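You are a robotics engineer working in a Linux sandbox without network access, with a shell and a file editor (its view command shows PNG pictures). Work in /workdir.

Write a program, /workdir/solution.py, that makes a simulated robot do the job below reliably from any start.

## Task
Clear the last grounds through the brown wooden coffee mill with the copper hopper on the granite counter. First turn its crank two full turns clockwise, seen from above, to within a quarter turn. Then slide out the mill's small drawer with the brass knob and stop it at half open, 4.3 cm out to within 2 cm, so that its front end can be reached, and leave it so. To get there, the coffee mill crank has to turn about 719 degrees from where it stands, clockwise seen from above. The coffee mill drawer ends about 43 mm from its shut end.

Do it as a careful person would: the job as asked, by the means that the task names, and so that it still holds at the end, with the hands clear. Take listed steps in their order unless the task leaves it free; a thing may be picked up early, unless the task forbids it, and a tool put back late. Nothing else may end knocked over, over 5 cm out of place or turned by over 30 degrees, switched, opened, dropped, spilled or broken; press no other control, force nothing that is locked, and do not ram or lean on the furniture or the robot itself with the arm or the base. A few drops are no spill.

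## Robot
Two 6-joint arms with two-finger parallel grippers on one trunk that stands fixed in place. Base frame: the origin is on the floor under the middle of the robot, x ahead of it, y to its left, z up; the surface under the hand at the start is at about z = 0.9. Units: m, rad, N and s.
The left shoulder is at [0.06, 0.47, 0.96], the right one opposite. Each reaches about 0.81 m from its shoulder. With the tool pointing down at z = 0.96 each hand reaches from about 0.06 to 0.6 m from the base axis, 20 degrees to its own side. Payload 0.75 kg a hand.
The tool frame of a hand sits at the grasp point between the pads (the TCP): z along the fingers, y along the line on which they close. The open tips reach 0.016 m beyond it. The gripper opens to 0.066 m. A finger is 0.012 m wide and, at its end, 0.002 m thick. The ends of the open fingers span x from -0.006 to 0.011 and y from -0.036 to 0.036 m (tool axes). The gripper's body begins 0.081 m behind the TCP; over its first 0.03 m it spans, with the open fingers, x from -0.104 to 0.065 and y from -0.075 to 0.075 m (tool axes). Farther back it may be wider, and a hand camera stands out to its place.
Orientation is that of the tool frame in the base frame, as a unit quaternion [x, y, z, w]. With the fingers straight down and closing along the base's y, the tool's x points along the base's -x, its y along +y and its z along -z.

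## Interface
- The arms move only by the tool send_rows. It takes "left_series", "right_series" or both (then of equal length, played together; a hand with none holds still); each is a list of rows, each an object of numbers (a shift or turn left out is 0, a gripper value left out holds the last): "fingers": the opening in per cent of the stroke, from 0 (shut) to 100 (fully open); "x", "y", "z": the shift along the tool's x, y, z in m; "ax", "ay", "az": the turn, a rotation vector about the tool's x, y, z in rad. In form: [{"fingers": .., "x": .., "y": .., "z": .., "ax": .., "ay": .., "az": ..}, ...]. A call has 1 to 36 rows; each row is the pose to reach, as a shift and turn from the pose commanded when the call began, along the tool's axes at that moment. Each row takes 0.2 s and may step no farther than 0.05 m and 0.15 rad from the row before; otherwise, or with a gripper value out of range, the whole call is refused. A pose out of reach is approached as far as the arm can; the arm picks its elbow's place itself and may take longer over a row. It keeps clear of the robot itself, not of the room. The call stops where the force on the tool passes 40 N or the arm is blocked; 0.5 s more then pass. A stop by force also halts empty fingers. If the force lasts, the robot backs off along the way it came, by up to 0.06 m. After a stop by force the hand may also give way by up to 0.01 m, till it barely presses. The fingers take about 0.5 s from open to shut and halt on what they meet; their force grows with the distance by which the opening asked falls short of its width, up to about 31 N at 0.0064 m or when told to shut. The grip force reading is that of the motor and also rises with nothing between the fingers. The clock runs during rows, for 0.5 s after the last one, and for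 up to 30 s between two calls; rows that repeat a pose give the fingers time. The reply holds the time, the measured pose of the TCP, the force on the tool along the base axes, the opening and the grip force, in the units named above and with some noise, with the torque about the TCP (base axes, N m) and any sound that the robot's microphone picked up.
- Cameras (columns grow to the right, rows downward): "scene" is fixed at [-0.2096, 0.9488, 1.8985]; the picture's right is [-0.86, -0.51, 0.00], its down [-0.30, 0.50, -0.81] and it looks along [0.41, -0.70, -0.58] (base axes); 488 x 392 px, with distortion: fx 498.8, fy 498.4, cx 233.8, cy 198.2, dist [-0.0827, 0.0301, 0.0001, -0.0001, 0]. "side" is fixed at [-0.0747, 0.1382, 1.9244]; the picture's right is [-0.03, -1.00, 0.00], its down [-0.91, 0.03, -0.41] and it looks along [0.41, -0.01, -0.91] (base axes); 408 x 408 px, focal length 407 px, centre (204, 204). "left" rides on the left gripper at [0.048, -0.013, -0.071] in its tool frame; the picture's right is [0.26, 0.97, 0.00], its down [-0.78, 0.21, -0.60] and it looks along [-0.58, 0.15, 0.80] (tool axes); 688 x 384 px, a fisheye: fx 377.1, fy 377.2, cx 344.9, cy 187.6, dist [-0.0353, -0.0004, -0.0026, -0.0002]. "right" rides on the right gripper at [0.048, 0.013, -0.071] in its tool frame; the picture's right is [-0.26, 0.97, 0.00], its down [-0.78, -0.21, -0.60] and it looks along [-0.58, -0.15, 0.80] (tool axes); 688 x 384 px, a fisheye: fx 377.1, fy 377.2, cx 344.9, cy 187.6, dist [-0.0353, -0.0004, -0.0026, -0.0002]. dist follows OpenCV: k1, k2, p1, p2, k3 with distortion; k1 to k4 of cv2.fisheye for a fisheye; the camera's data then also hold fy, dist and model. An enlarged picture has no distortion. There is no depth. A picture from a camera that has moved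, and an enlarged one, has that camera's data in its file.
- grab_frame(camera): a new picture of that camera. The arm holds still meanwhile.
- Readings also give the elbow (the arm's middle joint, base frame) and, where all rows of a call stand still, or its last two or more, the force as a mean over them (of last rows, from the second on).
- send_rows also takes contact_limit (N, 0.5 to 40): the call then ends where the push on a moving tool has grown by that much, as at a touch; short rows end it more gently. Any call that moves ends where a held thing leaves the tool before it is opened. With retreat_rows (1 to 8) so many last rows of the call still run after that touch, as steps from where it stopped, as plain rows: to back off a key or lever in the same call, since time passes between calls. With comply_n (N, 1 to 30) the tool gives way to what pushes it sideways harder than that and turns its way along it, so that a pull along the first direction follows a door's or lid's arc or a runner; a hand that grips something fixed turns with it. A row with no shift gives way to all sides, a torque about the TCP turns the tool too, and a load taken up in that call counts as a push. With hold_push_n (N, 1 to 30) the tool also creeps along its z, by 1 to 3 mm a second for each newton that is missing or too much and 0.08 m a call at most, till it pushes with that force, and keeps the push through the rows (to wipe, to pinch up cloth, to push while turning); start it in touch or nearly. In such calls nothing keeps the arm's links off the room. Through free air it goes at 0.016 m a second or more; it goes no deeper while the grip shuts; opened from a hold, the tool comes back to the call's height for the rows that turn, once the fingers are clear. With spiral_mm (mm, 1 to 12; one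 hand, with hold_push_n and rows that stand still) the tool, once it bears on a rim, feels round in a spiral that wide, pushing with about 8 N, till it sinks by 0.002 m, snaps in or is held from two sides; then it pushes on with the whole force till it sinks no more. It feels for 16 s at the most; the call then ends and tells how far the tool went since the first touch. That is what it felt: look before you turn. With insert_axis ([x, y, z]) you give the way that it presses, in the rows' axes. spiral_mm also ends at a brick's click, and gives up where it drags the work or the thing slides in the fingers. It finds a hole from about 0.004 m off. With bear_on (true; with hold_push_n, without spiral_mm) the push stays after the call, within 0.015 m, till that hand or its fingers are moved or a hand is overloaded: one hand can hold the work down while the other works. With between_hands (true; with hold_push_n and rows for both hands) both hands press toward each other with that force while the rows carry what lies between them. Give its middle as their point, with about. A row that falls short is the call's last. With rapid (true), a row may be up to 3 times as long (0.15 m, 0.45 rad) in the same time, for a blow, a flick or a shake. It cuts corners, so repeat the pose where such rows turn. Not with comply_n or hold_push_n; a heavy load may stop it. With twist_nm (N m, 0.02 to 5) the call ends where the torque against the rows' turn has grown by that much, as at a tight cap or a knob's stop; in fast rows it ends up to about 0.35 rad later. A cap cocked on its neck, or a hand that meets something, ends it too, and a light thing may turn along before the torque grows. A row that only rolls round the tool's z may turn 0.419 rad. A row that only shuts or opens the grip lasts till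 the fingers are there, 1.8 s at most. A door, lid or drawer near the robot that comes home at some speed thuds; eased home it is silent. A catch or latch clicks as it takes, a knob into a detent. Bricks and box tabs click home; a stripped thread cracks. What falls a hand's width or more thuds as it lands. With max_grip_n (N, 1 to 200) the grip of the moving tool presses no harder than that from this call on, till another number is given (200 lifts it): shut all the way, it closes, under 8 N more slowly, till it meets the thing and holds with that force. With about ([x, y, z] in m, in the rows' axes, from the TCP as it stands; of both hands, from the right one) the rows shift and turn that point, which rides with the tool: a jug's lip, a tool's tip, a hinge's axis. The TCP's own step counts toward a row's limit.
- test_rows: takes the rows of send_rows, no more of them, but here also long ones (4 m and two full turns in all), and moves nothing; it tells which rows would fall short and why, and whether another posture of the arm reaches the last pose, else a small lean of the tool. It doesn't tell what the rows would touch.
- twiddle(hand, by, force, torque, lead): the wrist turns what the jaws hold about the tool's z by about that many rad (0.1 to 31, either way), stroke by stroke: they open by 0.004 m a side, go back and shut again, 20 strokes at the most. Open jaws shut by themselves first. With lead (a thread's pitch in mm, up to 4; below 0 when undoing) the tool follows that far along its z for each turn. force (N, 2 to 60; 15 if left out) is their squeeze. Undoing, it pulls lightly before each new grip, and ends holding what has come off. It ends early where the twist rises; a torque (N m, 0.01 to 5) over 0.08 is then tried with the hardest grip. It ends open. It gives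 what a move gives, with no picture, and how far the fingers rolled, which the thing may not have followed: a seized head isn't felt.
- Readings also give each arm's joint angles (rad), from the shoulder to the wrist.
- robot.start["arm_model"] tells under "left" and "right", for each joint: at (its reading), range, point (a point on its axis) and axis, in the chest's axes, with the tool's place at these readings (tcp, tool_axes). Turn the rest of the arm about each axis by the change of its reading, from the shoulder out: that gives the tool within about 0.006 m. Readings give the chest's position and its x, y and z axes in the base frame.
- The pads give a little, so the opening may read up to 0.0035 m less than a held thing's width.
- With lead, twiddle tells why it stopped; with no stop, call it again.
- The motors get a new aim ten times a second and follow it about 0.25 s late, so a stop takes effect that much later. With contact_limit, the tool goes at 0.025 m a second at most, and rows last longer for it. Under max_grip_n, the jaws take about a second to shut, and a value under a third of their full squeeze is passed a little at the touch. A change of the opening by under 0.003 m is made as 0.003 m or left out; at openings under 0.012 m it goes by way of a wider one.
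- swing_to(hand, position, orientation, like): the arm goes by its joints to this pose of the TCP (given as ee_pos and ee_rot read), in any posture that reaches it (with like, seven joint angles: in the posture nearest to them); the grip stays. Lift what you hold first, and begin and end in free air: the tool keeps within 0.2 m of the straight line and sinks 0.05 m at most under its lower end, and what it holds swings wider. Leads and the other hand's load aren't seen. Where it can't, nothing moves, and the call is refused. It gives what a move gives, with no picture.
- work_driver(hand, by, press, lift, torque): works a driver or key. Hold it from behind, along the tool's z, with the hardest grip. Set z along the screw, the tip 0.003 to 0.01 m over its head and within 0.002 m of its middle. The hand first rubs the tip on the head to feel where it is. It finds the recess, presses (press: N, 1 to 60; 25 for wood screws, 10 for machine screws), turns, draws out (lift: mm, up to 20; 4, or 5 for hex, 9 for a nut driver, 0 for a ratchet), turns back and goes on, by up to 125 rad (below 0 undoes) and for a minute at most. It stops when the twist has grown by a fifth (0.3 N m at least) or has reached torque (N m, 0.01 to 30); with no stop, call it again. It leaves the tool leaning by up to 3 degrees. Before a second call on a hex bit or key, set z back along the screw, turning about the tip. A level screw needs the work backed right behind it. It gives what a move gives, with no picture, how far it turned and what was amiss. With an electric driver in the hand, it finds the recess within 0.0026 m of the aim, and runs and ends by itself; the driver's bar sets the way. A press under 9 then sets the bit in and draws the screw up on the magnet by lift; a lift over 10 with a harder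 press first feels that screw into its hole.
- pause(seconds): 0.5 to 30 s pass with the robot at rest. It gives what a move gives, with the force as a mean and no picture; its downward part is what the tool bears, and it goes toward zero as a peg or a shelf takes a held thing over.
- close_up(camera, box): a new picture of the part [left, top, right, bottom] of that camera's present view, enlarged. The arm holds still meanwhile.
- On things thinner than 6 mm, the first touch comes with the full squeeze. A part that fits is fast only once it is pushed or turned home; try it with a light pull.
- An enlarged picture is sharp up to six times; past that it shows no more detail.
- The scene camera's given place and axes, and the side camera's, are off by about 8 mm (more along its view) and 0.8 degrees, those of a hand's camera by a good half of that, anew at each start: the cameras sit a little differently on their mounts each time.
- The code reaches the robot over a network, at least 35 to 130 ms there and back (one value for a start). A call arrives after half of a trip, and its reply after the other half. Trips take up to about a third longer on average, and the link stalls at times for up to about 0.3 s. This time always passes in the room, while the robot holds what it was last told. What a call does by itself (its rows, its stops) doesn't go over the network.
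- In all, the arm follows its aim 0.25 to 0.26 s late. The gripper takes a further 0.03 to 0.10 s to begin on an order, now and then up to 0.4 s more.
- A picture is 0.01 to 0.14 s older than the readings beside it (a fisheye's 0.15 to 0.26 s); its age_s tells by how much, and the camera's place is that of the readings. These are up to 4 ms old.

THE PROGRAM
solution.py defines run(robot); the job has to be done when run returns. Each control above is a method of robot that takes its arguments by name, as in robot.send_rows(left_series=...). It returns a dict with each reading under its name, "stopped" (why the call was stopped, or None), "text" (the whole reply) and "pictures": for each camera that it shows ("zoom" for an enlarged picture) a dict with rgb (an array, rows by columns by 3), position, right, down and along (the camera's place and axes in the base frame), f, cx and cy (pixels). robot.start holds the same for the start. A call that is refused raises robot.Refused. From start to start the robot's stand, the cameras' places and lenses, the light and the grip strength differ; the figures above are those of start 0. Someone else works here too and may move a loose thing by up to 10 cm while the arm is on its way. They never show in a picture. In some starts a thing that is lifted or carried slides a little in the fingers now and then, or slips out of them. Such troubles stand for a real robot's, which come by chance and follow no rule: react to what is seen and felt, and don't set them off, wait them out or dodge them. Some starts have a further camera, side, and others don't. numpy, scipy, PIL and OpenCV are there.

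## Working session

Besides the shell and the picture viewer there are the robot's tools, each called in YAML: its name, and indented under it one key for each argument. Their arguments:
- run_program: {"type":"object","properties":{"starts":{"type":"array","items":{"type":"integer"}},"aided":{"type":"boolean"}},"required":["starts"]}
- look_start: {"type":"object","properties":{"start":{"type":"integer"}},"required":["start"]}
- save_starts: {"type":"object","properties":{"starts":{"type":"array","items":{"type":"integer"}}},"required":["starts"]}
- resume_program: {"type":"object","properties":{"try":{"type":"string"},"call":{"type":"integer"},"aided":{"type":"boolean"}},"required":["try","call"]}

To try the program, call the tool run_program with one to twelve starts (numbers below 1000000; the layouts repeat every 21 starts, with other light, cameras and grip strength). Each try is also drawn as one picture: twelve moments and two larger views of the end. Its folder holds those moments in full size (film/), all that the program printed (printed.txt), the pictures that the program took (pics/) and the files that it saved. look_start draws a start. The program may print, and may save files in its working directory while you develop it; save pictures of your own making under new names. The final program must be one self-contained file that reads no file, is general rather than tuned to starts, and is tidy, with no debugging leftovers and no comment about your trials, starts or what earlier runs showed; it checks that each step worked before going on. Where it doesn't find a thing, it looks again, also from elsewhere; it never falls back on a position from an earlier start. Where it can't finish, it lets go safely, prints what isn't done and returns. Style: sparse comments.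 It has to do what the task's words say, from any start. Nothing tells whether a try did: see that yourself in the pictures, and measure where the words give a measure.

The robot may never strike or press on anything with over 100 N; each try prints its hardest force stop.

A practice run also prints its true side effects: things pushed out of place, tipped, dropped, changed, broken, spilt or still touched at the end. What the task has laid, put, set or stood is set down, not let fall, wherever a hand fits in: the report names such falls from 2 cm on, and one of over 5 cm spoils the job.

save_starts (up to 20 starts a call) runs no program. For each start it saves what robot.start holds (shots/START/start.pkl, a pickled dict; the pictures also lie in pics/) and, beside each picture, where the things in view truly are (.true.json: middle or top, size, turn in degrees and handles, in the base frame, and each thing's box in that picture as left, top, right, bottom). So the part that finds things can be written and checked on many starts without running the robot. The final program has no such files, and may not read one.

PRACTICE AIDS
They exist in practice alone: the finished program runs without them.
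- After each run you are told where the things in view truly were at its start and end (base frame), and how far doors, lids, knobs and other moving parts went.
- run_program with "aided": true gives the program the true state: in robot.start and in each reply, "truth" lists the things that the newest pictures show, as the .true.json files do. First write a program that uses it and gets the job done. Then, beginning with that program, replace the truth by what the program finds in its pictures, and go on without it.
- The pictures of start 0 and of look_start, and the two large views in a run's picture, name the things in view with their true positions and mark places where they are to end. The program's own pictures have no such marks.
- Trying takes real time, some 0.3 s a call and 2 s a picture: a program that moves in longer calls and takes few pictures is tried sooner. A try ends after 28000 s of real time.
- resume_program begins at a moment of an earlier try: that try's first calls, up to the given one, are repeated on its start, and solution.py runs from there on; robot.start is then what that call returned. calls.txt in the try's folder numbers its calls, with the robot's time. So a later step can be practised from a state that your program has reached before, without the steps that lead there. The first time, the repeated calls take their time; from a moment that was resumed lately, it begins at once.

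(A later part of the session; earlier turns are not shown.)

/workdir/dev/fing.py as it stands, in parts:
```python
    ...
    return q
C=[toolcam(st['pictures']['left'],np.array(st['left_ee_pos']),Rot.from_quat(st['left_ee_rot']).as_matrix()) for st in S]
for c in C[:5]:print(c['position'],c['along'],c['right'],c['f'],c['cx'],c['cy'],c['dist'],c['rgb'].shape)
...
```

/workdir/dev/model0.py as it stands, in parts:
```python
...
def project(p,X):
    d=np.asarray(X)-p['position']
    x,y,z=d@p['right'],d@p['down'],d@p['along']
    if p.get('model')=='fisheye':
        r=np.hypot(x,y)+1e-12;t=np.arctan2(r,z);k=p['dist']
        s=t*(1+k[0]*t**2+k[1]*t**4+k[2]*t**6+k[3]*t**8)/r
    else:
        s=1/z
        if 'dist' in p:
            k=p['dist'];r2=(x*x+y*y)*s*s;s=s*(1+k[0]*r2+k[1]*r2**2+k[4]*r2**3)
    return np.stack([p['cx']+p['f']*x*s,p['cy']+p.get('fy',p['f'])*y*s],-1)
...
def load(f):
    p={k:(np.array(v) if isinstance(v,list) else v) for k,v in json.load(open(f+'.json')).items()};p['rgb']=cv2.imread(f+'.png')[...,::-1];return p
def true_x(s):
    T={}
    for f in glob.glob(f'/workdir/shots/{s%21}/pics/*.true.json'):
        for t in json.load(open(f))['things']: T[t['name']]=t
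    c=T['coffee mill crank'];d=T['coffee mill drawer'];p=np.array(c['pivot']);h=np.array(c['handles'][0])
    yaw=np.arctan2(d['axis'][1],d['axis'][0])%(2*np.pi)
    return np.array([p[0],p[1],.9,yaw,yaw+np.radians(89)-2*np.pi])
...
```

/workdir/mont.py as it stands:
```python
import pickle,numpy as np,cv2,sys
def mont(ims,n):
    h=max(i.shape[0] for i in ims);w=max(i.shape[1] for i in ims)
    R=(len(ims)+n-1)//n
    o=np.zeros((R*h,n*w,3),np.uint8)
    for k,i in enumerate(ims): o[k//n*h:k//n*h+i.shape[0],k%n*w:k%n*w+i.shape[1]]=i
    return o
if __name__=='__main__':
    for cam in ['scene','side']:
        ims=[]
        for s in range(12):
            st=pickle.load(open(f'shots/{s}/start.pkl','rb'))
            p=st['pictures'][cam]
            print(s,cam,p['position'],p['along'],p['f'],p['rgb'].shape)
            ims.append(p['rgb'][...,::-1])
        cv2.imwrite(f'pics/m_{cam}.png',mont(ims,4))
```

```bash
cd /workdir && cat > dev/main.py <<'E'
"""Turn the coffee mill's crank twice clockwise, then slide its drawer half open."""

from dataclasses import dataclass

import cv2
import numpy as np
from scipy.ndimage import map_coordinates
from scipy.optimize import least_squares
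from scipy.spatial.transform import Rotation

CRANK_GOAL = np.radians(719)
DRAWER_GOAL = 0.043
COUNTER_Z = 0.9
UP = np.array([0.0, 0.0, 1.0])

# The mill's own frame: origin under the spindle, x out along the drawer, z up.
CRANK_RADIUS = 0.088
CRANK_KNOB_Z = 0.197
DRAWER_KNOB_AT = np.array([0.085, 0.0, 0.045])

STROKE = np.radians(60)
DRAWER_PITCH = np.radians(35)
PAD_MIDDLE = np.array([0.004, 0.0, 0.002])
FINGER_EDGE = np.array([[0.0236, 0.047, -0.038], [0.0088, 0.0338, 0.0176],
                        [-0.0007, 0.033, 0.018], [-0.012, 0.033, -0.048]])


class Trouble(Exception):
    """A step could not be done."""


# Geometry

def unit(v):
    return v / np.linalg.norm(v, axis=-1, keepdims=True)


def wrap(angle):
    return (angle + np.pi) % (2 * np.pi) - np.pi


def heading(angle):
    return np.array([np.cos(angle), np.sin(angle), 0.0])


def bearing(v):
    return np.arctan2(v[1], v[0])


def spin(points, angle):
    c, s = np.cos(angle), np.sin(angle)
    return points @ np.array([[c, s, 0], [-s, c, 0], [0, 0, 1]])


def tool_axes(yaw, pitch):
    """Fingers pointing along yaw, pitch below level, and closing level."""
    z = np.cos(pitch) * heading(yaw) - np.sin(pitch) * UP
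    y = heading(yaw + np.pi / 2)
    return np.column_stack([np.cross(y, z), y, z])


def lattice(*axes):
    return np.stack(np.meshgrid(*axes, indexing="ij"), -1).reshape(-1, len(axes))


def block(x0, x1, half_y, z0, z1):
    return lattice([x0, x1], [-half_y, half_y], [z0, z1])


def lathe(*profile):
    ring = np.array([heading(a) for a in np.linspace(0, 2 * np.pi, 36, endpoint=False)])
    return np.concatenate([r * ring + z * UP for r, z in profile])


CRANK_KNOB = lathe((0.007, -0.0205), (0.013, -0.015), (0.013, 0.013), (0.0085, 0.018))
DRAWER_KNOB = lathe((0.005, -0.004), (0.0085, -0.001), (0.008, 0.002), (0.005, 0.005))[:, [2, 0, 1]]
BODY_PARTS = [
    ("brown", block(-0.069, 0.069, 0.0735, 0.0, 0.009)),
    ("brown", block(-0.055, 0.055, 0.055, 0.009, 0.08)),
    ("brown", block(0.056, 0.064, 0.05, 0.012, 0.073)),
    ("brass", DRAWER_KNOB + DRAWER_KNOB_AT),
    ("brown", block(-0.057, 0.057, 0.057, 0.08, 0.092)),
    ("copper", lathe((0.024, 0.092), (0.045, 0.116), (0.058, 0.148))),
]
CRANK_PARTS = [
    ("black", block(-0.008, 0.094, 0.0075, 0.171, 0.176)),
    ("beech", CRANK_KNOB + [CRANK_RADIUS, 0.0, CRANK_KNOB_Z]),
]
MATERIALS = ["brown", "brass", "copper", "black", "beech"]


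# Pictures

def project(view, points):
    d = points - view["position"]
    x, y, z = d @ view["right"], d @ view["down"], d @ view["along"]
    k = view.get("dist")
    if view.get("model") == "fisheye":
        r = np.hypot(x, y) + 1e-12
        t = np.arctan2(r, z)
        scale = t / r * np.polyval([k[3], k[2], k[1], k[0], 1], t * t)
    else:
        scale = 1 / np.maximum(z, 0.01)
        if k is not None:
            r2 = np.minimum((x * x + y * y) * scale ** 2, 1)
            scale = scale * np.polyval([k[4], k[1], k[0], 1], r2)
    return np.stack([view["cx"] + view["f"] * x * scale,
                     view["cy"] + view.get("fy", view["f"]) * y * scale], -1)


def blur(image, sigma):
    return cv2.GaussianBlur(np.asarray(image, np.float32), (0, 0), sigma)


def sample(image, pixels, mode="nearest"):
    return map_coordinates(image, [pixels[..., 1], pixels[..., 0]], order=1, mode=mode)


def materials(view):
    """How much each pixel looks like each material, from -1 to 1."""
    r, g, b = np.log(blur(view["rgb"], 1.0) + 6).transpose(2, 0, 1)
    pale = b > np.percentile(b, 80)
    red, yellow, light = (c - np.median(c[pale]) for c in (r - g, g - b, g))

    def all_of(*margins):
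        return np.clip(np.min(margins, axis=0) / 0.06, -1, 1)

    warm = np.minimum(red - 0.14, yellow - 0.2 * red + 0.04)
    return {
        "warm": all_of(warm, yellow * -0.8 + red),
        "brown": all_of(warm, (0.7 - red - yellow) / 2.5, (-0.35 - light) / 3),
        "copper": all_of(warm, (red + yellow - 0.7) / 2.5, red - 0.75 * yellow),
        "beech": all_of(yellow - 0.19, 0.08 + 0.62 * yellow - red, red - 0.02),
        "brass": all_of((yellow - 0.3) / 1.5, (yellow - red - 0.06) / 1.5),
        "black": all_of(0.1 - red, (-0.75 - light) / 3),
    }


def trace(view, line, count):
    """Evenly spread points of a line in space, and its normals in the picture."""
    length = np.r_[0, np.cumsum(np.linalg.norm(np.diff(project(view, line), axis=0), axis=1))]
    spots = (np.arange(count) + 0.5) / count * length[-1]
    before, points, after = (np.column_stack([np.interp(spots + d, length, c) for c in line.T])
                             for d in (-1, 0, 1))
    along = unit(project(view, after) - project(view, before))
    return points, np.column_stack([along[:, 1], -along[:, 0]])


def silhouette(view, solid):
    hull = cv2.convexHull(project(view, solid).astype(np.float32), returnPoints=False).ravel()
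    return trace(view, solid[np.r_[hull, hull[0]]], 48)


def step_across(image, pixels, normals, width):
    """Outside less inside, across an outline."""
    return sample(image, pixels + width * normals) - sample(image, pixels - width * normals)


def camera_offset(view, tcp, axes):
    """Where the hand camera sits against its given place (tool axes), by the open fingers."""
    edges = [trace(view, tcp + line @ axes.T, 50)
             for line in (FINGER_EDGE * [1, -1, 1], FINGER_EDGE[::-1])]
    points, normals = (np.concatenate(part) for part in zip(*edges))
    light = np.log(view["rgb"].max(axis=2) + 10.0)
    best = np.zeros(3)
    for step, count, width in ((0.0012, 11, 4), (0.0004, 4, 2), (0.00015, 3, 1.5)):
        offsets = best + step * lattice(*[np.arange(-count, count + 1)] * 3)
        pixels = project(view, points - (offsets @ axes.T)[:, None])
        contrast = step_across(blur(light, width / 2), pixels, normals, width)
        scores = np.clip(contrast, -0.3, 0.8).mean(axis=1)
        best = offsets[scores.argmax()]
    return best, scores.max()


def find_knob(view, solid, material, guess, doubt):
    """The middle of a knob near guess, from its outline's place and size, or None."""
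    ray = unit(guess - view["position"])
    side = unit(np.cross(ray, UP))
    frame = np.array([side, np.cross(ray, side), ray])
    distance = np.linalg.norm(guess - view["position"])
    radius = np.ptp(solid @ side) / 2
    width = 0.25 * radius * view["f"] / distance

    across = np.arange(-doubt, doubt, 0.17 * radius) / distance
    rays = unit(lattice(across, across, [1.0]) @ frame)
    ranges = distance * np.exp(np.arange(-0.33, 0.34, 0.055))
    places = view["position"] + (ranges[:, None, None] * rays).reshape(-1, 3)
    likeness = blur(materials(view)[material] / 2 + 0.5, width / 2)
    places = places[sample(likeness, project(view, places), "constant") > 0.3]
    if not len(places):
        return None
    points, normals = silhouette(view, solid + guess)
    pixels = project(view, points - guess + places[:, None])
    scores = -step_across(likeness, pixels, normals, width).mean(axis=1)
    if scores.max() < 0.45:
        return None
    best = places[scores.argmax()]

    for step, width in ((0.05 * radius, 2.0), (0.015 * radius, 1.2)):
        frame[2] = unit(best - view["position"])
        depth_step = step * np.linalg.norm(best - view["position"]) / radius / 2
        places = best + lattice(*[np.arange(-4, 5)] * 3) * [step, step, depth_step] @ frame
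        points, normals = silhouette(view, solid + best)
        pixels = project(view, points - best + places[:, None])
        change = [step_across(channel, pixels, normals, width)
                  for channel in blur(view["rgb"], width / 2).transpose(2, 0, 1)]
        best = places[np.sqrt(np.linalg.norm(change, axis=0)).mean(axis=1).argmax()]
    return best


@dataclass
class Mill:
    foot: np.ndarray
    yaw: float
    crank: float
    body_seen: float = 0.0
    crank_seen: float = 0.0

    def crank_knob(self):
        return self.foot + CRANK_RADIUS * heading(self.crank) + CRANK_KNOB_Z * UP

    def drawer_knob(self):
        return self.foot + spin(DRAWER_KNOB_AT, self.yaw)


def likely_spots(view):
    """Places on the counter where something of the mill's size and colour stands."""
    spots = lattice(np.arange(0.2, 0.85, 0.01), np.arange(-0.7, 0.7, 0.01), [COUNTER_Z])
    inside = lattice([-0.04, 0, 0.04], [-0.04, 0, 0.04], [0.02, 0.06, 0.1, 0.14])
    warm = np.maximum(materials(view)["warm"], 0)
    scores = sample(blur(warm, 2), project(view, spots[:, None] + inside), "constant").mean(axis=1)
    for _ in range(3):
        if scores.max() < 0.3:
            return
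        spot = spots[scores.argmax()]
        yield spot
        scores[np.linalg.norm(spots - spot, axis=1) < 0.15] = 0


def climb(score, start, steps, rounds):
    best, top = start, score(start)
    moves = np.concatenate([np.diag(steps), -np.diag(steps)])
    for _ in range(rounds):
        rising = True
        while rising:
            rising = False
            for move in moves[moves.any(axis=1)]:
                value = score(best + move)
                if value > top:
                    best, top, rising = best + move, value, True
        moves = moves / 2
    return best


def fit_mill(view, spot):
    """Lay the mill's shape over the picture, beginning at spot with the drawer toward us."""
    look = materials(view)
    gain = dict(look, brass=2 * look["brass"], beech=2 * look["beech"], black=look["black"] / 2,
                brown=np.maximum(look["brown"], np.minimum(look["copper"], 0.3)),
                copper=np.maximum(look["copper"], np.minimum(look["brown"], 0.3)))
    for name in ("brown", "brass", "copper", "beech"):
        gain[name] = np.where(look["black"] > 0.5, -0.3, gain[name])  # may be hidden by an arm
    gains = np.stack([np.zeros_like(look["warm"])] + [gain[name] for name in MATERIALS])
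    camera = np.array([view["right"], view["down"], unit(spot + 0.1 * UP - view["position"])])

    def draw(pose, with_crank=True):
        labels = np.zeros(gains.shape[1:], np.uint8)
        for parts, angle in ((BODY_PARTS, pose[3]), (CRANK_PARTS * with_crank, pose[4])):
            for name, solid in parts:
                pixels = project(view, spin(solid, angle) + spot + pose[:3] @ camera)
                hull = cv2.convexHull(np.round(pixels * 16).astype(np.int32))
                cv2.fillConvexPoly(labels, hull, MATERIALS.index(name) + 1, cv2.LINE_8, 4)
        return labels

    def score(pose, with_crank=True):
        labels = draw(pose, with_crank)
        rows, columns = np.nonzero(labels)
        return gains[labels[rows, columns], rows, columns].sum()

    def body_score(pose):
        return score(pose, False)

    pose = max((climb(body_score, np.array([0, 0, 0, np.pi + turn, 0]), [0.01, 0.01, 0, 0.12, 0], 3)
                for turn in (-0.5, 0, 0.5)), key=body_score)
    pose[3] = np.pi + wrap(4 * pose[3]) / 4
    pose = max((np.r_[pose[:4], crank] for crank in np.arange(0, 2 * np.pi, 0.1)), key=score)
    pose = climb(score, pose, [0.003, 0.003, 0.02, 0.04, 0.05], 4)

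    labels = draw(pose)

    def share(name, *likeness):
        part = labels == MATERIALS.index(name) + 1
        return (np.max([look[key][part] for key in likeness], axis=0) > 0).mean() if part.any() else 0.0

    foot = spot + pose[:3] @ camera
    foot += camera[2] * (COUNTER_Z - foot[2]) / camera[2, 2]
    return Mill(foot, pose[3], pose[4], min(share("brown", "brown"), share("copper", "copper")),
                share("beech", "beech"))


def enlarge(robot, camera, view, point):
    middle = project(view, point)
    half = 0.17 * view["f"] / np.linalg.norm(point - view["position"])
    size = view["rgb"].shape[1::-1]
    box = np.r_[np.maximum(middle - half, 0), np.minimum(middle + half, size)]
    try:
        return robot.close_up(camera=camera, box=[int(v) for v in box])["pictures"]["zoom"]
    except robot.Refused:
        return view


def survey(robot):
    """The mill as the fixed cameras see it, or None."""
    fits, weights = [], []
    for camera in ("scene", "side"):
        if camera not in robot.start["pictures"]:
            continue
        view = robot.grab_frame(camera=camera)["pictures"][camera]
        for spot in likely_spots(view):
            fit = fit_mill(enlarge(robot, camera, view, spot + 0.11 * UP), spot)
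            if fit.body_seen > 0.45:
                sight = fit.foot - view["position"]
                fits.append(fit)
                weights.append((fit.body_seen * sight[2] / (sight @ sight)) ** 2)
                break
    if not fits:
        return None
    best = max(fits, key=lambda fit: fit.body_seen + fit.crank_seen)
    agree = np.array([np.linalg.norm(fit.foot - best.foot) < 0.12 for fit in fits])
    cranks = [fit.crank_seen ** 4 * heading(fit.crank) for fit in fits]
    return Mill(np.average([fit.foot for fit in fits], 0, agree * weights),
                np.average([fit.yaw for fit in fits], 0, agree * [fit.body_seen ** 4 for fit in fits]),
                bearing(agree @ np.array(cranks)), best.body_seen, best.crank_seen)


# The arm

class Arm:
    def __init__(self, robot, side):
        self.robot, self.side = robot, side
        model = robot.start["arm_model"][side]
        shoulder, elbow, wrist = np.array(model["point"])[[1, 3, 5]]
        self.shoulder = robot.start["chest position"] + shoulder @ robot.start["chest axes"]
        self.span = np.linalg.norm(elbow - shoulder) + np.linalg.norm(wrist - elbow)
        self.hand_length = np.linalg.norm(model["tcp"] - wrist)
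        self.camera_offset, self.camera_score = np.zeros(3), 0.3
        self.read(robot.start)
        self.aim, self.aim_axes = self.tcp, self.axes

    def read(self, reply):
        self.tcp = np.array(reply[f"{self.side}_ee_pos"])
        self.axes = Rotation.from_quat(reply[f"{self.side}_ee_rot"]).as_matrix()
        self.opening = reply[f"{self.side}_opening"]

    def toward(self, point):
        return bearing(point - self.shoulder)

    def ahead(self):
        return unit(np.cross(self.aim_axes[:, 1], UP))

    def reach_left(self, tcp, axes):
        return self.span - np.linalg.norm(tcp - self.hand_length * axes[:, 2] - self.shoulder)

    def play(self, poses, fingers=None):
        """Go through poses given in the base frame; False if the arm was stopped or fell short."""
        for first in range(0, len(poses), 36):
            rows = []
            for tcp, axes in poses[first:first + 36]:
                turn = Rotation.from_matrix(self.aim_axes.T @ axes).as_rotvec()
                values = np.r_[(tcp - self.aim) @ self.aim_axes, turn].tolist()
                rows.append(dict(zip(("x", "y", "z", "ax", "ay", "az"), values)))
                if fingers is not None:
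                    rows[-1]["fingers"] = fingers
            reply = self.robot.send_rows(**{f"{self.side}_series": rows})
            self.read(reply)
            if reply["stopped"] or "out of reach" in reply["text"]:
                self.aim, self.aim_axes = self.tcp, self.axes
                return False
            self.aim, self.aim_axes = tcp, axes
        return True

    def move(self, tcp, axes=None, step=0.02):
        axes = self.aim_axes if axes is None else axes
        shift = tcp - self.aim
        turn = Rotation.from_matrix(self.aim_axes.T @ axes).as_rotvec()
        count = int(max(np.linalg.norm(shift) / step, np.linalg.norm(turn) / 0.09)) + 1
        return self.play([(self.aim + t * shift, self.aim_axes @ Rotation.from_rotvec(t * turn).as_matrix())
                          for t in np.arange(1, count + 1) / count])

    def travel(self, tcp, axes):
        if not self.move(tcp, axes) and np.linalg.norm(self.tcp - tcp) > 0.03:
            raise Trouble("the arm was held up on its way")

    def settle(self, tcp, axes, within=0.0015):
        """Move there, then aim past it by as much as the soft joints leave the tool behind."""
        free = self.move(tcp, axes, step=0.01) if np.linalg.norm(tcp - self.tcp) > 0.012 else True
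        for _ in range(4):
            miss = tcp - self.tcp
            if not free or np.linalg.norm(miss) < within or np.linalg.norm(self.aim + miss - tcp) > 0.02:
                break
            free = self.move(self.aim + miss, axes)

    def grip(self):
        self.play([(self.aim, self.aim_axes)] * 2, fingers=0)
        return self.opening

    def release(self):
        """Take the strain off, so that the hand doesn't spring away, and open."""
        if np.linalg.norm(self.aim - self.tcp) > 0.006:
            self.move(self.tcp, self.axes)
        for _ in range(3):
            self.play([(self.aim, self.aim_axes)], fingers=100)
            if self.opening > 0.06:
                return
        raise Trouble("the fingers did not open")

    def back_off(self, back, up):
        self.move(self.tcp - back * self.ahead() + up * UP, step=0.012)

    def look(self):
        """A picture of the hand camera, its place corrected by where it sees the open fingers."""
        view = self.robot.grab_frame(camera=self.side)["pictures"][self.side]
        if self.camera_score < 0.7 and self.opening > 0.065:
            offset, score = camera_offset(view, self.tcp, self.axes)
            if score > self.camera_score:
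                self.camera_offset, self.camera_score = offset, score
        return dict(view, position=view["position"] + self.axes @ self.camera_offset)

    def tuck(self):
        """Draw the hand in toward its own shoulder."""
        out = (self.tcp - self.shoulder) * [1, 1, 0]
        if np.linalg.norm(out) > 0.22:
            self.move(self.tcp - out + 0.2 * unit(out))

    def center_on(self, find, knob, offset, axes):
        """Bring the TCP to offset from a knob, looking anew after each move; None if that fails."""
        for _ in range(4):
            self.settle(knob + offset, axes)
            knob = find(knob, 0.016)
            if knob is None:
                return None
            miss = np.linalg.norm(knob + offset - self.tcp)
            if miss < 0.003:
                break
        return knob if miss < 0.007 else None


# The job

class Job:
    def __init__(self, robot):
        self.robot = robot
        self.arms = [Arm(robot, "left"), Arm(robot, "right")]
        self.arm = self.mill = None
        self.turned = self.drawn = 0.0
        self.sightings = []

    def nearest_arm(self, point):
        return min(self.arms, key=lambda arm: np.linalg.norm(arm.shoulder - point))

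    def survey_by_hand(self, arm, spot, swing=0.0):
        """The mill as a hand camera sees it from above and short of spot, or None."""
        yaw = arm.toward(spot) + swing
        arm.travel(spot - 0.22 * heading(yaw) + 0.29 * UP, tool_axes(yaw, np.radians(68)))
        view = arm.look()
        for place in likely_spots(view):
            fit = fit_mill(view, place)
            if min(fit.body_seen, fit.crank_seen) > 0.45:
                return fit
        return None

    def find_mill(self):
        mill = survey(self.robot)
        if mill is None or mill.crank_seen < 0.5:
            for arm in self.arms:
                arm.tuck()
            mill = survey(self.robot) or mill
        if mill is None or mill.crank_seen < 0.5:
            if mill is None:
                tries = [(np.array([0.45, y, COUNTER_Z]), 0.0) for y in (0.05, 0.2, 0.35)]
            else:
                tries = [(mill.foot, swing) for swing in (0.0, 0.4, -0.3)]
            fits = (self.survey_by_hand(self.nearest_arm(spot), spot, swing) for spot, swing in tries)
            mill = next((fit for fit in fits if fit), None)
        if mill is None:
            raise Trouble("the coffee mill was not found")
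        self.mill, self.arm = mill, self.nearest_arm(mill.foot)
        for arm in self.arms:
            if arm is not self.arm and np.linalg.norm((arm.tcp - mill.foot)[:2]) < 0.42:
                arm.tuck()

    def see_crank_knob(self, guess, doubt):
        return find_knob(self.arm.look(), CRANK_KNOB, "beech", guess, doubt)

    def see_drawer_knob(self, guess, doubt):
        return find_knob(self.arm.look(), spin(DRAWER_KNOB, self.mill.yaw), "brass", guess, doubt)

    def seek_crank_knob(self, guess):
        """Look for the crank's knob from a safe height, from several sides if need be."""
        for swing in (0.3, -0.1, 0.6):
            yaw = self.arm.toward(guess) + swing
            self.arm.travel(guess - 0.1 * heading(yaw) + 0.085 * UP, tool_axes(yaw, np.radians(58)))
            knob = self.see_crank_knob(guess, 0.07)
            if knob is not None:
                return knob
        raise Trouble("the crank's knob was not found")

    def note_crank(self, knob):
        """Refit the spindle to all places where the knob was seen, and count the turn so far."""
        self.sightings.append(knob)
        seen = np.array(self.sightings)
        if len(seen) == 1:
            self.first_foot = knob - CRANK_RADIUS * heading(self.mill.crank)
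        first = self.first_foot[:2]
        middle = least_squares(lambda c: np.r_[np.linalg.norm(seen[:, :2] - c, axis=1) - CRANK_RADIUS,
                                               0.6 * (c - first)], first, loss="soft_l1", f_scale=0.004).x
        angles = np.unwrap(bearing((seen[:, :2] - middle).T))
        self.mill.foot = np.r_[middle, np.median(seen[:, 2]) - CRANK_KNOB_Z]
        self.mill.crank = angles[-1]
        self.turned = angles[0] - angles[-1]

    def plan_stroke(self, knob, spindle, angle):
        """Poses that carry the knob clockwise by angle, as steep as the arm's reach allows.

        The knob is fast on the crank and would roll out of the pads, so the hand turns along.
        """
        for pitch, swing in np.radians([(40, 25), (37, 25), (34, 25), (34, 18), (32, 18), (31, 10), (29, 0)]):
            poses = []
            for t in np.linspace(0, 1, int(abs(angle) / 0.1) + 2):
                place = spindle + spin(knob - spindle, -t * angle)
                yaw = self.arm.toward(place) + swing * (1 - 2 * t * angle / STROKE)
                poses.append((place + 0.002 * heading(yaw) + 0.009 * UP, tool_axes(yaw, pitch)))
            if min(self.arm.reach_left(*pose) for pose in poses) > 0.012:
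                break
        return poses

    def turn_crank(self):
        arm = self.arm
        knob = self.seek_crank_knob(self.mill.crank_knob())
        self.mill.foot = self.mill.foot + knob - self.mill.crank_knob()
        idle = 0
        while idle < 5:
            idle += 1
            tcp, axes = self.plan_stroke(knob, self.mill.foot, STROKE)[0]
            offset = tcp - knob
            arm.travel(tcp - 0.045 * unit(axes[:, 2] * [1, 1, 0]) + 0.02 * UP, axes)
            seen = self.see_crank_knob(knob, 0.035)
            if seen is not None:
                knob = seen
                seen = arm.center_on(self.see_crank_knob, knob, offset, axes)
            if seen is None:
                arm.back_off(0.03, 0.06)
                knob = self.seek_crank_knob(knob)
                continue

            knob, before = seen, self.turned
            self.note_crank(knob)
            left = CRANK_GOAL - self.turned
            if left < np.radians(10):
                arm.back_off(0.05, 0.06)
                return
            if self.turned > before + np.radians(10):
                idle = 0
            if 0.015 < arm.grip() < 0.032:
                poses = self.plan_stroke(knob, self.mill.foot, min(left + 0.03, 1.08 * STROKE))
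                arm.play(poses[1:])
                self.mill.crank = bearing(arm.tcp - self.mill.foot)
                knob = self.mill.crank_knob()
            arm.release()
            arm.back_off(0.045, 0.025)
        raise Trouble("the crank did not follow")

    def seek_drawer_knob(self, guess, axes):
        out = heading(self.mill.yaw)
        for back, aside, up in ((0.08, 0, 0.025), (0.1, 0.03, 0.035), (0.06, -0.02, 0.015)):
            self.arm.travel(guess + back * out + aside * axes[:, 1] + up * UP, axes)
            knob = self.see_drawer_knob(guess, 0.04)
            if knob is not None:
                return knob
        raise Trouble("the drawer's knob was not found")

    def slide(self, distance):
        """Move the held knob along the runner till the readings show that distance."""
        arm, out = self.arm, heading(self.mill.yaw)
        start = arm.tcp
        for _ in range(10):
            left = distance - (arm.tcp - start) @ out
            if abs(left) < 0.002 or abs((arm.aim - arm.tcp) @ out) > 0.06:
                return
            if not arm.move(arm.aim + np.clip(left, -0.02, 0.02) * out, step=0.005) or arm.opening < 0.004:
                return

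    def open_drawer(self):
        arm, out = self.arm, heading(self.mill.yaw)
        axes = tool_axes(self.mill.yaw + np.pi, DRAWER_PITCH)
        offset = -axes @ PAD_MIDDLE
        knob, shut = self.mill.drawer_knob(), None
        arm.travel(knob + 0.08 * out + 0.23 * UP, axes)
        for _ in range(5):
            knob = self.seek_drawer_knob(knob, axes)
            arm.settle(knob + offset + 0.03 * out, axes, within=0.004)
            seen = self.see_drawer_knob(knob, 0.025)
            if seen is not None:
                seen = arm.center_on(self.see_drawer_knob, seen, offset, axes)
            if seen is None:
                continue
            knob = seen
            shut = knob if shut is None else shut
            self.drawn = (knob - shut) @ out
            if abs(DRAWER_GOAL - self.drawn) > 0.007:
                if 0.005 < arm.grip() < 0.024:
                    start = arm.tcp
                    self.slide(DRAWER_GOAL - self.drawn)
                    knob = knob + (arm.tcp - start) @ out * out
                arm.release()
                seen = self.see_drawer_knob(knob, 0.02)
                if seen is not None:
                    knob = seen
                    self.drawn = (knob - shut) @ out
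            arm.back_off(0.05, 0.012)
            if abs(DRAWER_GOAL - self.drawn) <= 0.007:
                return
        raise Trouble("the drawer did not come to half open")

    def clear_hand(self):
        arm = self.arm
        if arm is None:
            return
        if arm.opening < 0.06:
            arm.release()
            arm.back_off(0.045, 0.012)
        arm.back_off(0.01, max(COUNTER_Z + 0.28 - arm.tcp[2], 0.0))


def run(robot):
    job = Job(robot)
    steps = [("find the mill", job.find_mill), ("turn the crank", job.turn_crank),
             ("open the drawer", job.open_drawer)]
    try:
        while steps:
            steps[0][1]()
            steps.pop(0)
    except (Trouble, robot.Refused) as trouble:
        print(f"Not done: {', '.join(name for name, _ in steps)} ({trouble}).")
    try:
        job.clear_hand()
    except (Trouble, robot.Refused) as trouble:
        print(f"Not done: clear the hand ({trouble}).")
    print(f"Crank turned {np.degrees(job.turned):.0f} degrees, drawer out {1000 * job.drawn:.0f} mm.")
E
cat > dev/t_mill.py <<'E'
import sys,time;sys.path[:0]=['/workdir','/workdir/dev']
from main import *
import model0 as M0,pickle,os
np.set_printoptions(precision=3,suppress=True,linewidth=160)
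for s in map(int,sys.argv[1:]):
    st=pickle.load(open(f'shots/{s}/start.pkl','rb'));t=M0.true_x(s);o=f'{s:3d}'
    for cam in('scene','side'):
        if cam not in st['pictures']:continue
        v=st['pictures'][cam]
        for i,sp in enumerate(likely_spots(v)):
            f=fit_mill(v,sp);e=(f.foot-t[:3])[:2]*1000
            if np.hypot(*e)<100:o+=f' | {cam}{i} {e[0]:4.0f} {e[1]:4.0f} yaw {np.degrees(f.yaw-t[3]):5.1f} cr {np.degrees(wrap(f.crank-t[4])):5.1f} q {f.body_seen:.2f} {f.crank_seen:.2f}'
            else:o+=f' (false{i} {f.body_seen:.2f} {f.crank_seen:.2f})'
    print(o)
E
time (python3 dev/t_mill.py $(seq 0 19) > /tmp/a & python3 dev/t_mill.py $(seq 20 39) > /tmp/b; wait); cat /tmp/a /tmp/b
```

```text
  0 | scene0    3   -6 yaw  -2.0 cr   1.7 q 0.67 0.84 | scene1   -2   -4 yaw  -5.2 cr   3.4 q 0.70 0.87 | scene2    5   -9 yaw  -2.3 cr   1.7 q 0.67 0.82 | side0   10    9 yaw  -0.9 cr  -3.4 q 0.87 0.90 | side1  -15    6 yaw  -2.9 cr   3.8 q 0.89 0.87
  1 | scene0   21   18 yaw   0.0 cr   0.7 q 0.79 0.92 | scene1   15    9 yaw   0.6 cr   4.3 q 0.81 0.94 | scene2   23   18 yaw  -0.6 cr  -0.7 q 0.79 0.92 | side0    8   -3 yaw  -0.8 cr  -1.4 q 0.87 0.86 | side1  -10   -9 yaw  -1.1 cr   2.5 q 0.92 0.86
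  2 | scene0  -18   25 yaw   1.7 cr   0.7 q 0.71 0.83 | scene1  -18   18 yaw   4.0 cr   1.0 q 0.72 0.82 | scene2  -19   28 yaw   3.7 cr   1.7 q 0.72 0.82 | side0   -6    1 yaw   0.6 cr   0.7 q 0.82 0.99
  3 | scene0   11  -23 yaw  -0.6 cr   0.7 q 0.85 0.88 | scene1   13  -25 yaw  -0.6 cr  -1.4 q 0.85 0.89 | scene2    9  -20 yaw   0.0 cr  -0.4 q 0.84 0.88 | side0   15   -4 yaw   0.3 cr  -0.4 q 0.87 0.98
  4 | scene0    5  -12 yaw   0.0 cr   0.1 q 0.82 0.89 | scene1    2   -9 yaw   0.0 cr   0.1 q 0.84 0.88 (false2 0.15 0.00) | side0    4   -7 yaw   0.9 cr  -2.1 q 0.69 0.82
  5 | scene0   36    6 yaw   0.6 cr  -2.4 q 0.77 0.91 | scene1   30    2 yaw   1.2 cr   1.5 q 0.78 0.93 | scene2   36    6 yaw  -1.1 cr  -2.8 q 0.77 0.90 | side0    9   -2 yaw   0.0 cr  -2.1 q 0.91 0.90
  6 | scene0    6    3 yaw  -2.6 cr   0.7 q 0.62 0.87 | scene1   -4    7 yaw  -5.5 cr   2.9 q 0.66 0.85 | scene2   14   -5 yaw  23.5 cr   0.7 q 0.65 0.89 | side0   -8    5 yaw   0.6 cr   0.0 q 0.49 0.91
  7 | scene0  -10  -16 yaw  -0.0 cr   0.7 q 0.86 0.90 | scene1  -15  -13 yaw  -0.6 cr   1.8 q 0.88 0.89 | scene2  -20  -17 yaw   0.9 cr   1.4 q 0.87 0.88 | side0   -8   -0 yaw   0.9 cr  -0.4 q 0.90 0.96
  8 | scene0  -12   -9 yaw   1.1 cr  -0.1 q 0.83 0.80 | side0    2   -5 yaw  -0.6 cr  -1.6 q 0.91 0.87
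  9 | scene0   10  -19 yaw  -2.3 cr  -0.9 q 0.82 0.78 | scene1    6  -17 yaw  -0.6 cr  -0.1 q 0.83 0.77 | scene2   -5  -20 yaw  -2.0 cr   2.7 q 0.84 0.70 | side0   -8    7 yaw   5.1 cr   2.0 q 0.84 0.97 | side1  -27    2 yaw  -0.0 cr   5.6 q 0.89 0.98
 10 | scene0  -23    0 yaw   0.6 cr  -0.6 q 0.82 0.83 | scene1  -28    9 yaw  -0.6 cr  -0.6 q 0.81 0.82 (false2 0.21 0.00) | side0  -11  -12 yaw   0.0 cr   0.5 q 0.89 0.81
 11 | scene0   -1   -8 yaw  -0.5 cr  -0.7 q 0.84 0.87 | scene1   -6   -5 yaw  -0.5 cr   0.8 q 0.85 0.82 | scene2  -11   -7 yaw  -0.8 cr   1.5 q 0.85 0.85 | side0   -6  -12 yaw   0.6 cr  -1.4 q 0.90 0.98
 12 | scene0   10    1 yaw   0.6 cr   0.3 q 0.83 0.95 | scene1    8    3 yaw   0.3 cr   0.3 q 0.83 0.94 (false2 0.11 0.00) | side0  -19   -1 yaw   0.0 cr   0.3 q 0.91 0.91
 13 | scene0    2   11 yaw   0.0 cr   0.4 q 0.82 0.96 | scene1   -0    9 yaw  -0.6 cr   1.5 q 0.82 0.98 | scene2  -15    7 yaw  -1.7 cr   6.2 q 0.80 1.00 | side0    2    6 yaw   0.0 cr   0.4 q 0.87 0.89 | side1  -18    3 yaw  -2.3 cr   3.7 q 0.91 0.85
 14 | scene0  -10    8 yaw   0.9 cr  -1.0 q 0.79 0.91 | scene1  -15    3 yaw   1.2 cr   1.5 q 0.81 0.92 | scene2   -9   13 yaw   1.2 cr   1.5 q 0.81 0.93 | side0    7    9 yaw  -0.8 cr   0.4 q 0.91 0.92 | side1   -2    8 yaw  -1.4 cr   0.4 q 0.93 0.92
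 15 | scene0  -18   12 yaw  -0.0 cr   0.6 q 0.84 0.87 | scene1  -24   13 yaw  -0.0 cr   1.4 q 0.84 0.89 | side0   -0   -4 yaw  -0.0 cr  -3.7 q 0.66 0.59
 16 | scene0    8  -11 yaw   0.0 cr  -1.2 q 0.85 0.83 | side0    9    9 yaw   0.6 cr   0.2 q 0.84 0.95 | side1   -7    8 yaw  -1.4 cr   3.0 q 0.89 0.93
 17 | scene0   12  -22 yaw  -4.0 cr  -1.3 q 0.78 0.88 | scene1    5  -17 yaw  -5.2 cr   0.5 q 0.79 0.88 | scene2   12  -22 yaw  -1.7 cr  -0.6 q 0.76 0.88 | side0    1   -7 yaw   0.6 cr  -0.2 q 0.91 0.96
 18 | scene0    2   -8 yaw  -0.0 cr  -0.3 q 0.52 0.92 | side0    2   22 yaw  -0.0 cr  -1.4 q 0.79 0.95
 19 | scene0  -26   -2 yaw   0.3 cr   3.4 q 0.79 0.95 | scene1  -31   -6 yaw   0.0 cr   4.1 q 0.79 0.95 | scene2  -22    2 yaw   0.3 cr   1.6 q 0.79 0.94 | side0   -7   -6 yaw   0.0 cr  -1.3 q 0.79 0.57
 20 | scene0   -6   -7 yaw   0.3 cr  -0.4 q 0.69 0.87 | scene1  -13  -13 yaw   0.9 cr   2.4 q 0.69 0.89 (false2 0.22 0.00) | side0    3   -2 yaw   0.3 cr  -1.9 q 0.56 0.96
 21 | scene0  -23  -24 yaw   0.6 cr  -2.3 q 0.80 0.93 | scene1  -29  -33 yaw  -0.0 cr   0.9 q 0.82 0.94 | scene2  -43  -27 yaw   0.5 cr   2.0 q 0.83 0.95 | side0    4    9 yaw   0.6 cr   0.6 q 0.86 0.82 | side1  -12    6 yaw   0.3 cr   0.2 q 0.91 0.81
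 22 | scene0   17   15 yaw  -1.1 cr   0.0 q 0.77 0.95 | scene1   13   13 yaw   0.6 cr   3.6 q 0.77 0.97 | scene2  -25    7 yaw   0.0 cr  19.4 q 0.76 1.00 | side0   -3    1 yaw   1.2 cr   0.7 q 0.86 0.96 | side1  -18   -5 yaw  -0.6 cr   3.6 q 0.91 0.96
 23 | scene0  -16   19 yaw  -1.1 cr  -1.9 q 0.82 0.76 | scene1  -21   22 yaw   0.0 cr  -1.9 q 0.83 0.78 | scene2  -13   17 yaw  -1.2 cr  -1.9 q 0.82 0.78 | side0    4    1 yaw  -1.7 cr  -1.9 q 0.88 0.89 | side1   -7    0 yaw   0.0 cr  -3.3 q 0.86 0.87
 24 | scene0    1   22 yaw   0.9 cr   0.0 q 0.80 0.95 | scene1   -4   18 yaw   1.1 cr   2.2 q 0.81 0.95 | scene2   -3   20 yaw  89.4 cr   0.4 q 0.79 0.93 | side0    6    5 yaw   0.0 cr  -0.7 q 0.86 0.91
 25 | scene0    8  -12 yaw  -1.7 cr  -0.6 q 0.64 0.97 | scene1    6  -11 yaw  -4.6 cr  -0.3 q 0.65 0.95 | scene2    3   -1 yaw   4.6 cr  -2.8 q 0.57 0.92 | side0    9    4 yaw  -0.3 cr  -2.4 q 0.89 0.91 | side1   -1    3 yaw  -0.6 cr   0.4 q 0.90 0.91
 26 | scene0   15   14 yaw  -8.3 cr   2.6 q 0.51 0.89 | scene1    3   19 yaw  -8.6 cr   5.1 q 0.53 0.89 | side0    1   -5 yaw   0.0 cr  -1.0 q 0.89 0.89
 27 | scene0   12   -6 yaw   0.3 cr  -1.1 q 0.83 0.80 | scene1   12   -3 yaw   0.6 cr  -0.3 q 0.83 0.80 | side0  -80    1 yaw -42.4 cr -56.9 q 0.21 0.00
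 28 | scene0   -0   -4 yaw  -0.3 cr  -1.1 q 0.84 0.86 | scene1   -3   -2 yaw  -0.6 cr   0.0 q 0.85 0.87 | scene2   -8   -5 yaw  -0.9 cr   0.7 q 0.85 0.88 | side0  -13   -5 yaw   1.4 cr   1.4 q 0.69 0.99
 29 | scene0   -8    6 yaw  -0.0 cr  -0.5 q 0.80 0.89 | scene1  -12    9 yaw   0.6 cr  -1.2 q 0.81 0.90 | scene2   -7    3 yaw  -0.0 cr  -0.9 q 0.81 0.90 | side0   -6   -7 yaw  -0.0 cr  -0.1 q 0.92 0.85
 30 | scene0   -6   -4 yaw   0.6 cr  -0.1 q 0.88 0.85 (false1 0.00 0.00) | side0    3    0 yaw  -0.6 cr  -1.6 q 0.79 0.97
 31 | scene0   20  -47 yaw -10.3 cr   1.2 q 0.35 0.83 | scene1   11  -42 yaw  16.1 cr   1.2 q 0.40 0.85 | side0    5   -4 yaw   0.0 cr   0.1 q 0.92 0.90 | side1   -6   -7 yaw  -2.0 cr   0.9 q 0.91 0.93
 32 | scene0   -2  -11 yaw   0.0 cr   0.0 q 0.82 0.88 | scene1   -5   -8 yaw   0.0 cr   0.0 q 0.82 0.87 | scene2  -19  -12 yaw   0.3 cr   0.8 q 0.82 0.84 | side0   -8    8 yaw   0.0 cr   0.4 q 0.85 0.78
 33 | scene0    1    2 yaw  -0.9 cr  -0.4 q 0.82 0.96 | scene1   -5   -1 yaw  -0.9 cr   4.2 q 0.83 0.96 | scene2  -13   -2 yaw  -1.4 cr   4.6 q 0.83 1.00 | side0    2   -1 yaw   0.0 cr  -1.5 q 0.87 0.86 | side1  -16   -3 yaw   1.4 cr   3.9 q 0.92 0.79
 34 | scene0   19   -6 yaw  -0.6 cr  -0.3 q 0.79 0.98 | scene1   16   -9 yaw  -1.1 cr   0.4 q 0.79 0.97 | scene2   21   -4 yaw   0.0 cr  -1.7 q 0.78 0.96 | side0    7   15 yaw   0.9 cr   0.1 q 0.91 0.85
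 35 | scene0   16   -9 yaw  -0.5 cr  -2.8 q 0.82 0.92 | scene1   12  -13 yaw   0.6 cr  -1.8 q 0.81 0.92 (false2 0.19 0.00) | side0   -2   -8 yaw  -0.3 cr  -0.7 q 0.90 0.97
 36 | scene0    7   25 yaw  -8.6 cr   3.5 q 0.32 0.98 | scene1  -16   -2 yaw -51.9 cr  17.5 q 0.50 0.86 | side0    1   18 yaw   0.3 cr   0.3 q 0.89 0.98
 37 | scene0   -3    3 yaw  -1.7 cr  -2.7 q 0.81 0.66 | scene1  -11    5 yaw  -2.3 cr   3.0 q 0.81 0.70 | side0   18    7 yaw   0.3 cr  -2.7 q 0.58 0.75
 38 | scene0   -4   22 yaw  -6.3 cr   1.2 q 0.62 0.85 | scene1  -15   32 yaw  -5.2 cr   0.1 q 0.62 0.84 | side0    0   10 yaw   1.1 cr  -3.1 q 0.73 0.63
 39 | scene0   -5    4 yaw  -5.5 cr   2.2 q 0.57 0.90 | scene1  -15    7 yaw -11.3 cr   2.5 q 0.60 0.92 | side0   10   -1 yaw  -0.0 cr  -0.7 q 0.86 0.92 | side1  -11   -8 yaw  -0.6 cr   4.0 q 0.90 0.92
real	0m25.853s
user	0m50.070s
sys	0m1.028s
```

```bash
cd /workdir && cat > dev/t_knob.py <<'E'
import sys,time,re;sys.path[:0]=['/workdir','/workdir/dev']
from main import *
from mont import mont
import pickle
np.set_printoptions(precision=1,suppress=True,linewidth=160)
ims=[]
for r,pat in(('004_start5','[a-d]'),('005_start2','look|[ab]|k.|d[1236]')):
    off=None
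    for tag,v,p,R,rep in pickle.load(open(f'runs/{r}/log.pkl','rb')):
        if not re.fullmatch(pat,tag):continue
        if off is None:off,sc=camera_offset(v,p,R);print('off',off*1000,sc)
        v=dict(v,position=v['position']+R@off)
        T={t['name']:t for t in rep['truth']}
        if tag[0]=='d' and len(tag)>1:
            d=T['coffee mill drawer'];g=np.array(d['handles'][0]);solid=spin(DRAWER_KNOB,bearing(d['axis']));m='brass'
        else:g=np.array(T['coffee mill crank']['handles'][0]);solid=CRANK_KNOB;m='beech'
        t=time.time();k=find_knob(v,solid,m,g+np.random.randn(3)*.004,.03)
        if k is None:print(tag,None);k=g
        fw=unit(np.cross(R[:,1],UP));F=np.array([fw,np.cross(UP,fw),UP])
        print(r,tag,'seen-true',F@(k-g)*1000,'dist %.3f'%np.linalg.norm(k-v['position']),'%.1fs'%(time.time()-t))
        c=project(v,k);s=100/(np.ptp(solid[:,2])/2*377/np.linalg.norm(k-v['position']))
        A=np.array([[s,0,150-s*c[0]],[0,s,150-s*c[1]]]);im=cv2.warpAffine(np.ascontiguousarray(v['rgb'][...,::-1]),A,(300,300),flags=cv2.INTER_CUBIC);im=(255*(im/255.)**.7).astype(np.uint8)
        for u in project(v,silhouette(v,solid+k)[0]):cv2.circle(im,tuple(np.round(A@np.r_[u,1]).astype(int)),1,(255,255,0),-1)
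        ims.append(im)
cv2.imwrite('pics/a.png',mont(ims[:4]+ims[4:10]+ims[-5:],5))
E
python3 dev/t_knob.py
```

```text
off [-2.2  0.9 -2. ] 0.44491386
004_start5 a seen-true [ 2.2 -3.1  4. ] dist 0.239 0.0s
004_start5 b seen-true [ 2.7  1.6 -1.8] dist 0.192 0.0s
004_start5 c seen-true [-0.   3.4  0.3] dist 0.140 0.0s
004_start5 d seen-true [0.3 4.8 0.5] dist 0.088 0.0s
off [ 2.8  4.1 -7.6] 0.6184772
005_start2 look seen-true [ 3.3 -9.1  1.5] dist 0.379 0.0s
005_start2 a seen-true [ 2.3 -1.2 -0.2] dist 0.197 0.0s
005_start2 b seen-true [-0.1 -0.3 -2.7] dist 0.144 0.0s
005_start2 k0 seen-true [ 0.1  1.1 -0.6] dist 0.095 0.0s
005_start2 k1 seen-true [-0.7  0.6 -1. ] dist 0.083 0.0s
005_start2 k2 seen-true [-0.4 -0.2 -0.3] dist 0.094 0.0s
005_start2 k3 seen-true [-1.4  0.2 -1.1] dist 0.109 0.0s
005_start2 k4 seen-true [-0.9  0.6 -1. ] dist 0.100 0.0s
005_start2 k5 seen-true [ 0.   0.9 -0.9] dist 0.096 0.0s
005_start2 k6 seen-true [ 0.1 -0.6 -1.6] dist 0.096 0.0s
005_start2 k7 seen-true [-0.4  0.1 -1.3] dist 0.085 0.0s
005_start2 k8 seen-true [-0.4 -1.5 -1.1] dist 0.095 0.0s
005_start2 k9 seen-true [-1.  -0.1 -0.9] dist 0.114 0.0s
005_start2 d1 seen-true [-9.5  1.  -3.8] dist 0.181 0.0s
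005_start2 d2 seen-true [-6.   1.3 -3.1] dist 0.129 0.0s
005_start2 d3 seen-true [ 0.   2.6 -3.3] dist 0.097 0.0s
005_start2 d6 seen-true [-5.9  0.7 -1.9] dist 0.135 0.0s
```

View /workdir/pics/a.png

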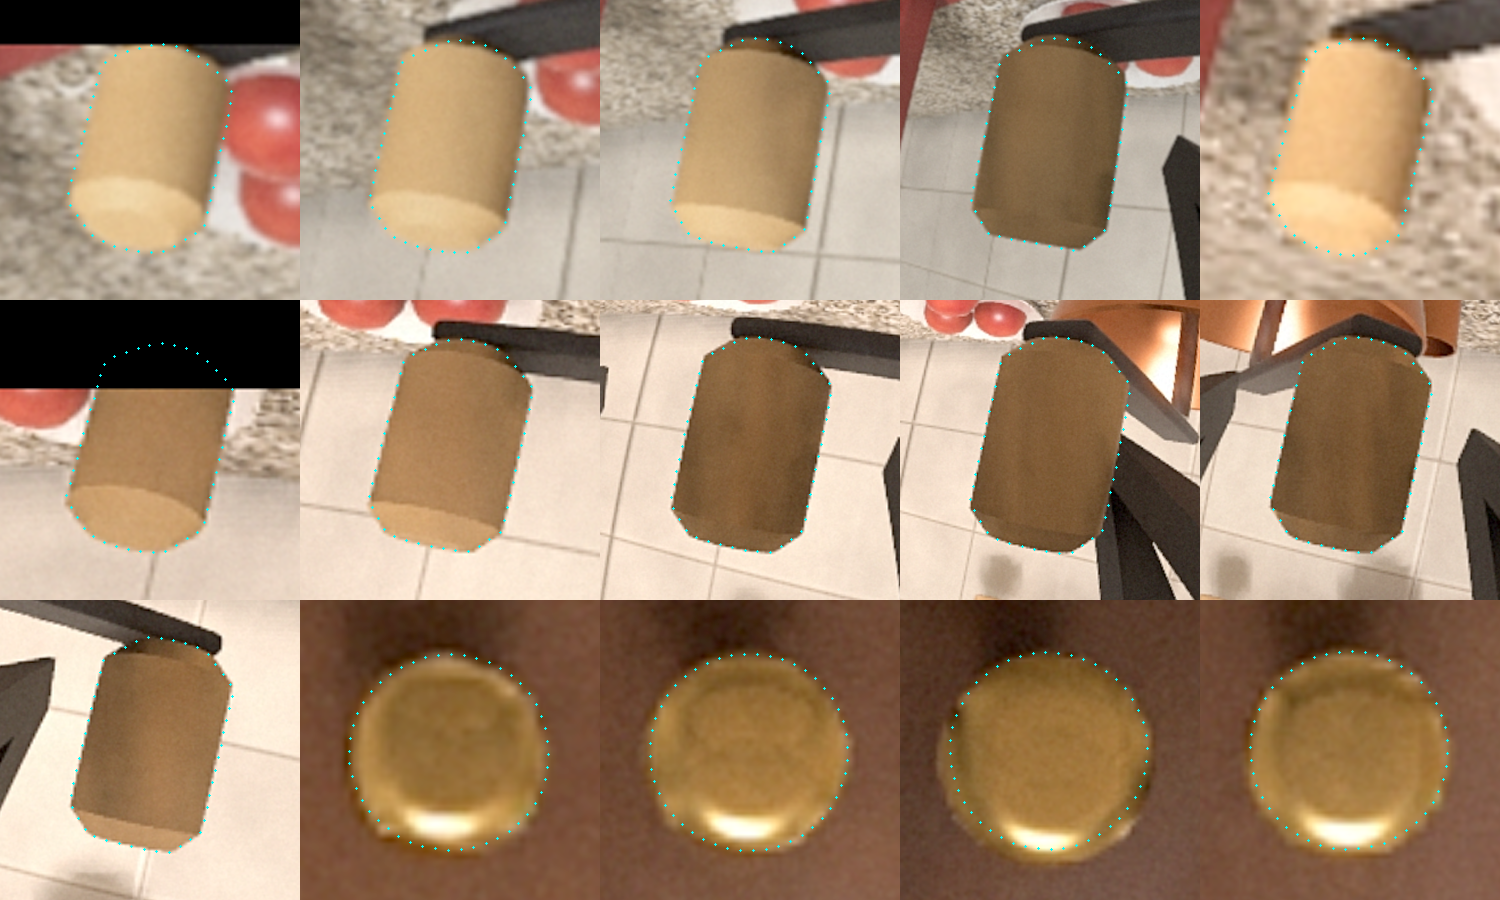

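```bash
cd /workdir && cat > dev/fing2.py <<'E'
import sys,time,re;sys.path[:0]=['/workdir','/workdir/dev']
import main
from main import *
import pickle
np.set_printoptions(precision=4,suppress=True,linewidth=160)
def toolcam(p,pos,R):
    q=dict(p);q['position']=R.T@(p['position']-pos)
    for k in('right','down','along'):q[k]=R.T@p[k]
    return q
S=[pickle.load(open(f'shots/{s}/start.pkl','rb')) for s in range(40)]
C=[toolcam(st['pictures']['left'],np.array(st['left_ee_pos']),Rotation.from_quat(st['left_ee_rot']).as_matrix()) for st in S]
E0=main.FINGER_EDGE.copy();E=E0.copy()
W=np.concatenate([np.eye(4)[i]*(1-t[:,None])+np.eye(4)[i+1]*t[:,None] for i,n in enumerate((20,6,30)) for t in [(np.arange(n)+.5)/n]])
def pts(E):return np.concatenate([W@E*[1,-1,1],W@E])
for it in range(3):
    main.FINGER_EDGE=E
    O=[camera_offset(c,np.zeros(3),np.eye(3)) for c in C];T=np.array([o[0] for o in O]);print(np.mean([o[1] for o in O]),T.mean(0),T.std(0),abs(T).max(0))
    U=[];N=[];G=[]
    for c,t in zip(C,T):
        seg=np.repeat(np.diff(E,axis=0),(20,6,30),0);seg=np.concatenate([seg*[1,-1,1],-seg])
        u=project(c,pts(E)-t);d=unit(project(c,pts(E)-t+.01*seg)-u);n=np.c_[d[:,1],-d[:,0]]
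        g=blur(c['rgb'].max(2),.8);k=np.arange(-5,5.1,.25)
        s=step_across(g,u+k[:,None,None]*n,n,1.);U.append(u+k[s.argmax(0)][:,None]*n);N.append(n);G.append(s.max(0)>30)
    def res(v):
        E=v[:12].reshape(4,3);T=v[12:].reshape(-1,3)
        return np.concatenate([((project(c,pts(E)-t)-u)*n).sum(1)[g] for c,t,u,n,g in zip(C,T,U,N,G)]+[np.repeat(T.mean(0)*2000,300),np.repeat((E-E0).ravel()/.004,10)])
    o=least_squares(res,np.r_[E.ravel(),T.ravel()],loss='soft_l1',x_scale=.001,max_nfev=15);E=o.x[:12].reshape(4,3);print(E,np.median(abs(o.fun[:3000])))
E
time python3 dev/fing2.py
```

```text
0.53100973 [-0.      0.0008 -0.0003] [0.0028 0.0032 0.0046] [0.0079 0.0082 0.0105]
[[ 0.0208  0.0564 -0.0378]
 [ 0.0093  0.0332  0.0178]
 [-0.0001  0.0324  0.0164]
 [-0.0213  0.0378 -0.0472]] 0.37789374178171253
0.69679445 [0.0001 0.0001 0.0001] [0.003  0.0035 0.0049] [0.0082 0.008  0.0103]
[[ 0.0201  0.0577 -0.037 ]
 [ 0.0095  0.0329  0.0173]
 [-0.0001  0.0324  0.0161]
 [-0.0215  0.0382 -0.0432]] 0.3858306555478971
0.6982956 [0.     0.     0.0002] [0.003  0.0035 0.0049] [0.0082 0.008  0.0109]
[[ 0.02    0.0575 -0.0365]
 [ 0.0096  0.0328  0.0173]
 [-0.0002  0.0324  0.0162]
 [-0.0226  0.0385 -0.0472]] 0.369804097849427
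real	0m27.389s
user	0m32.559s
sys	0m1.732s
```

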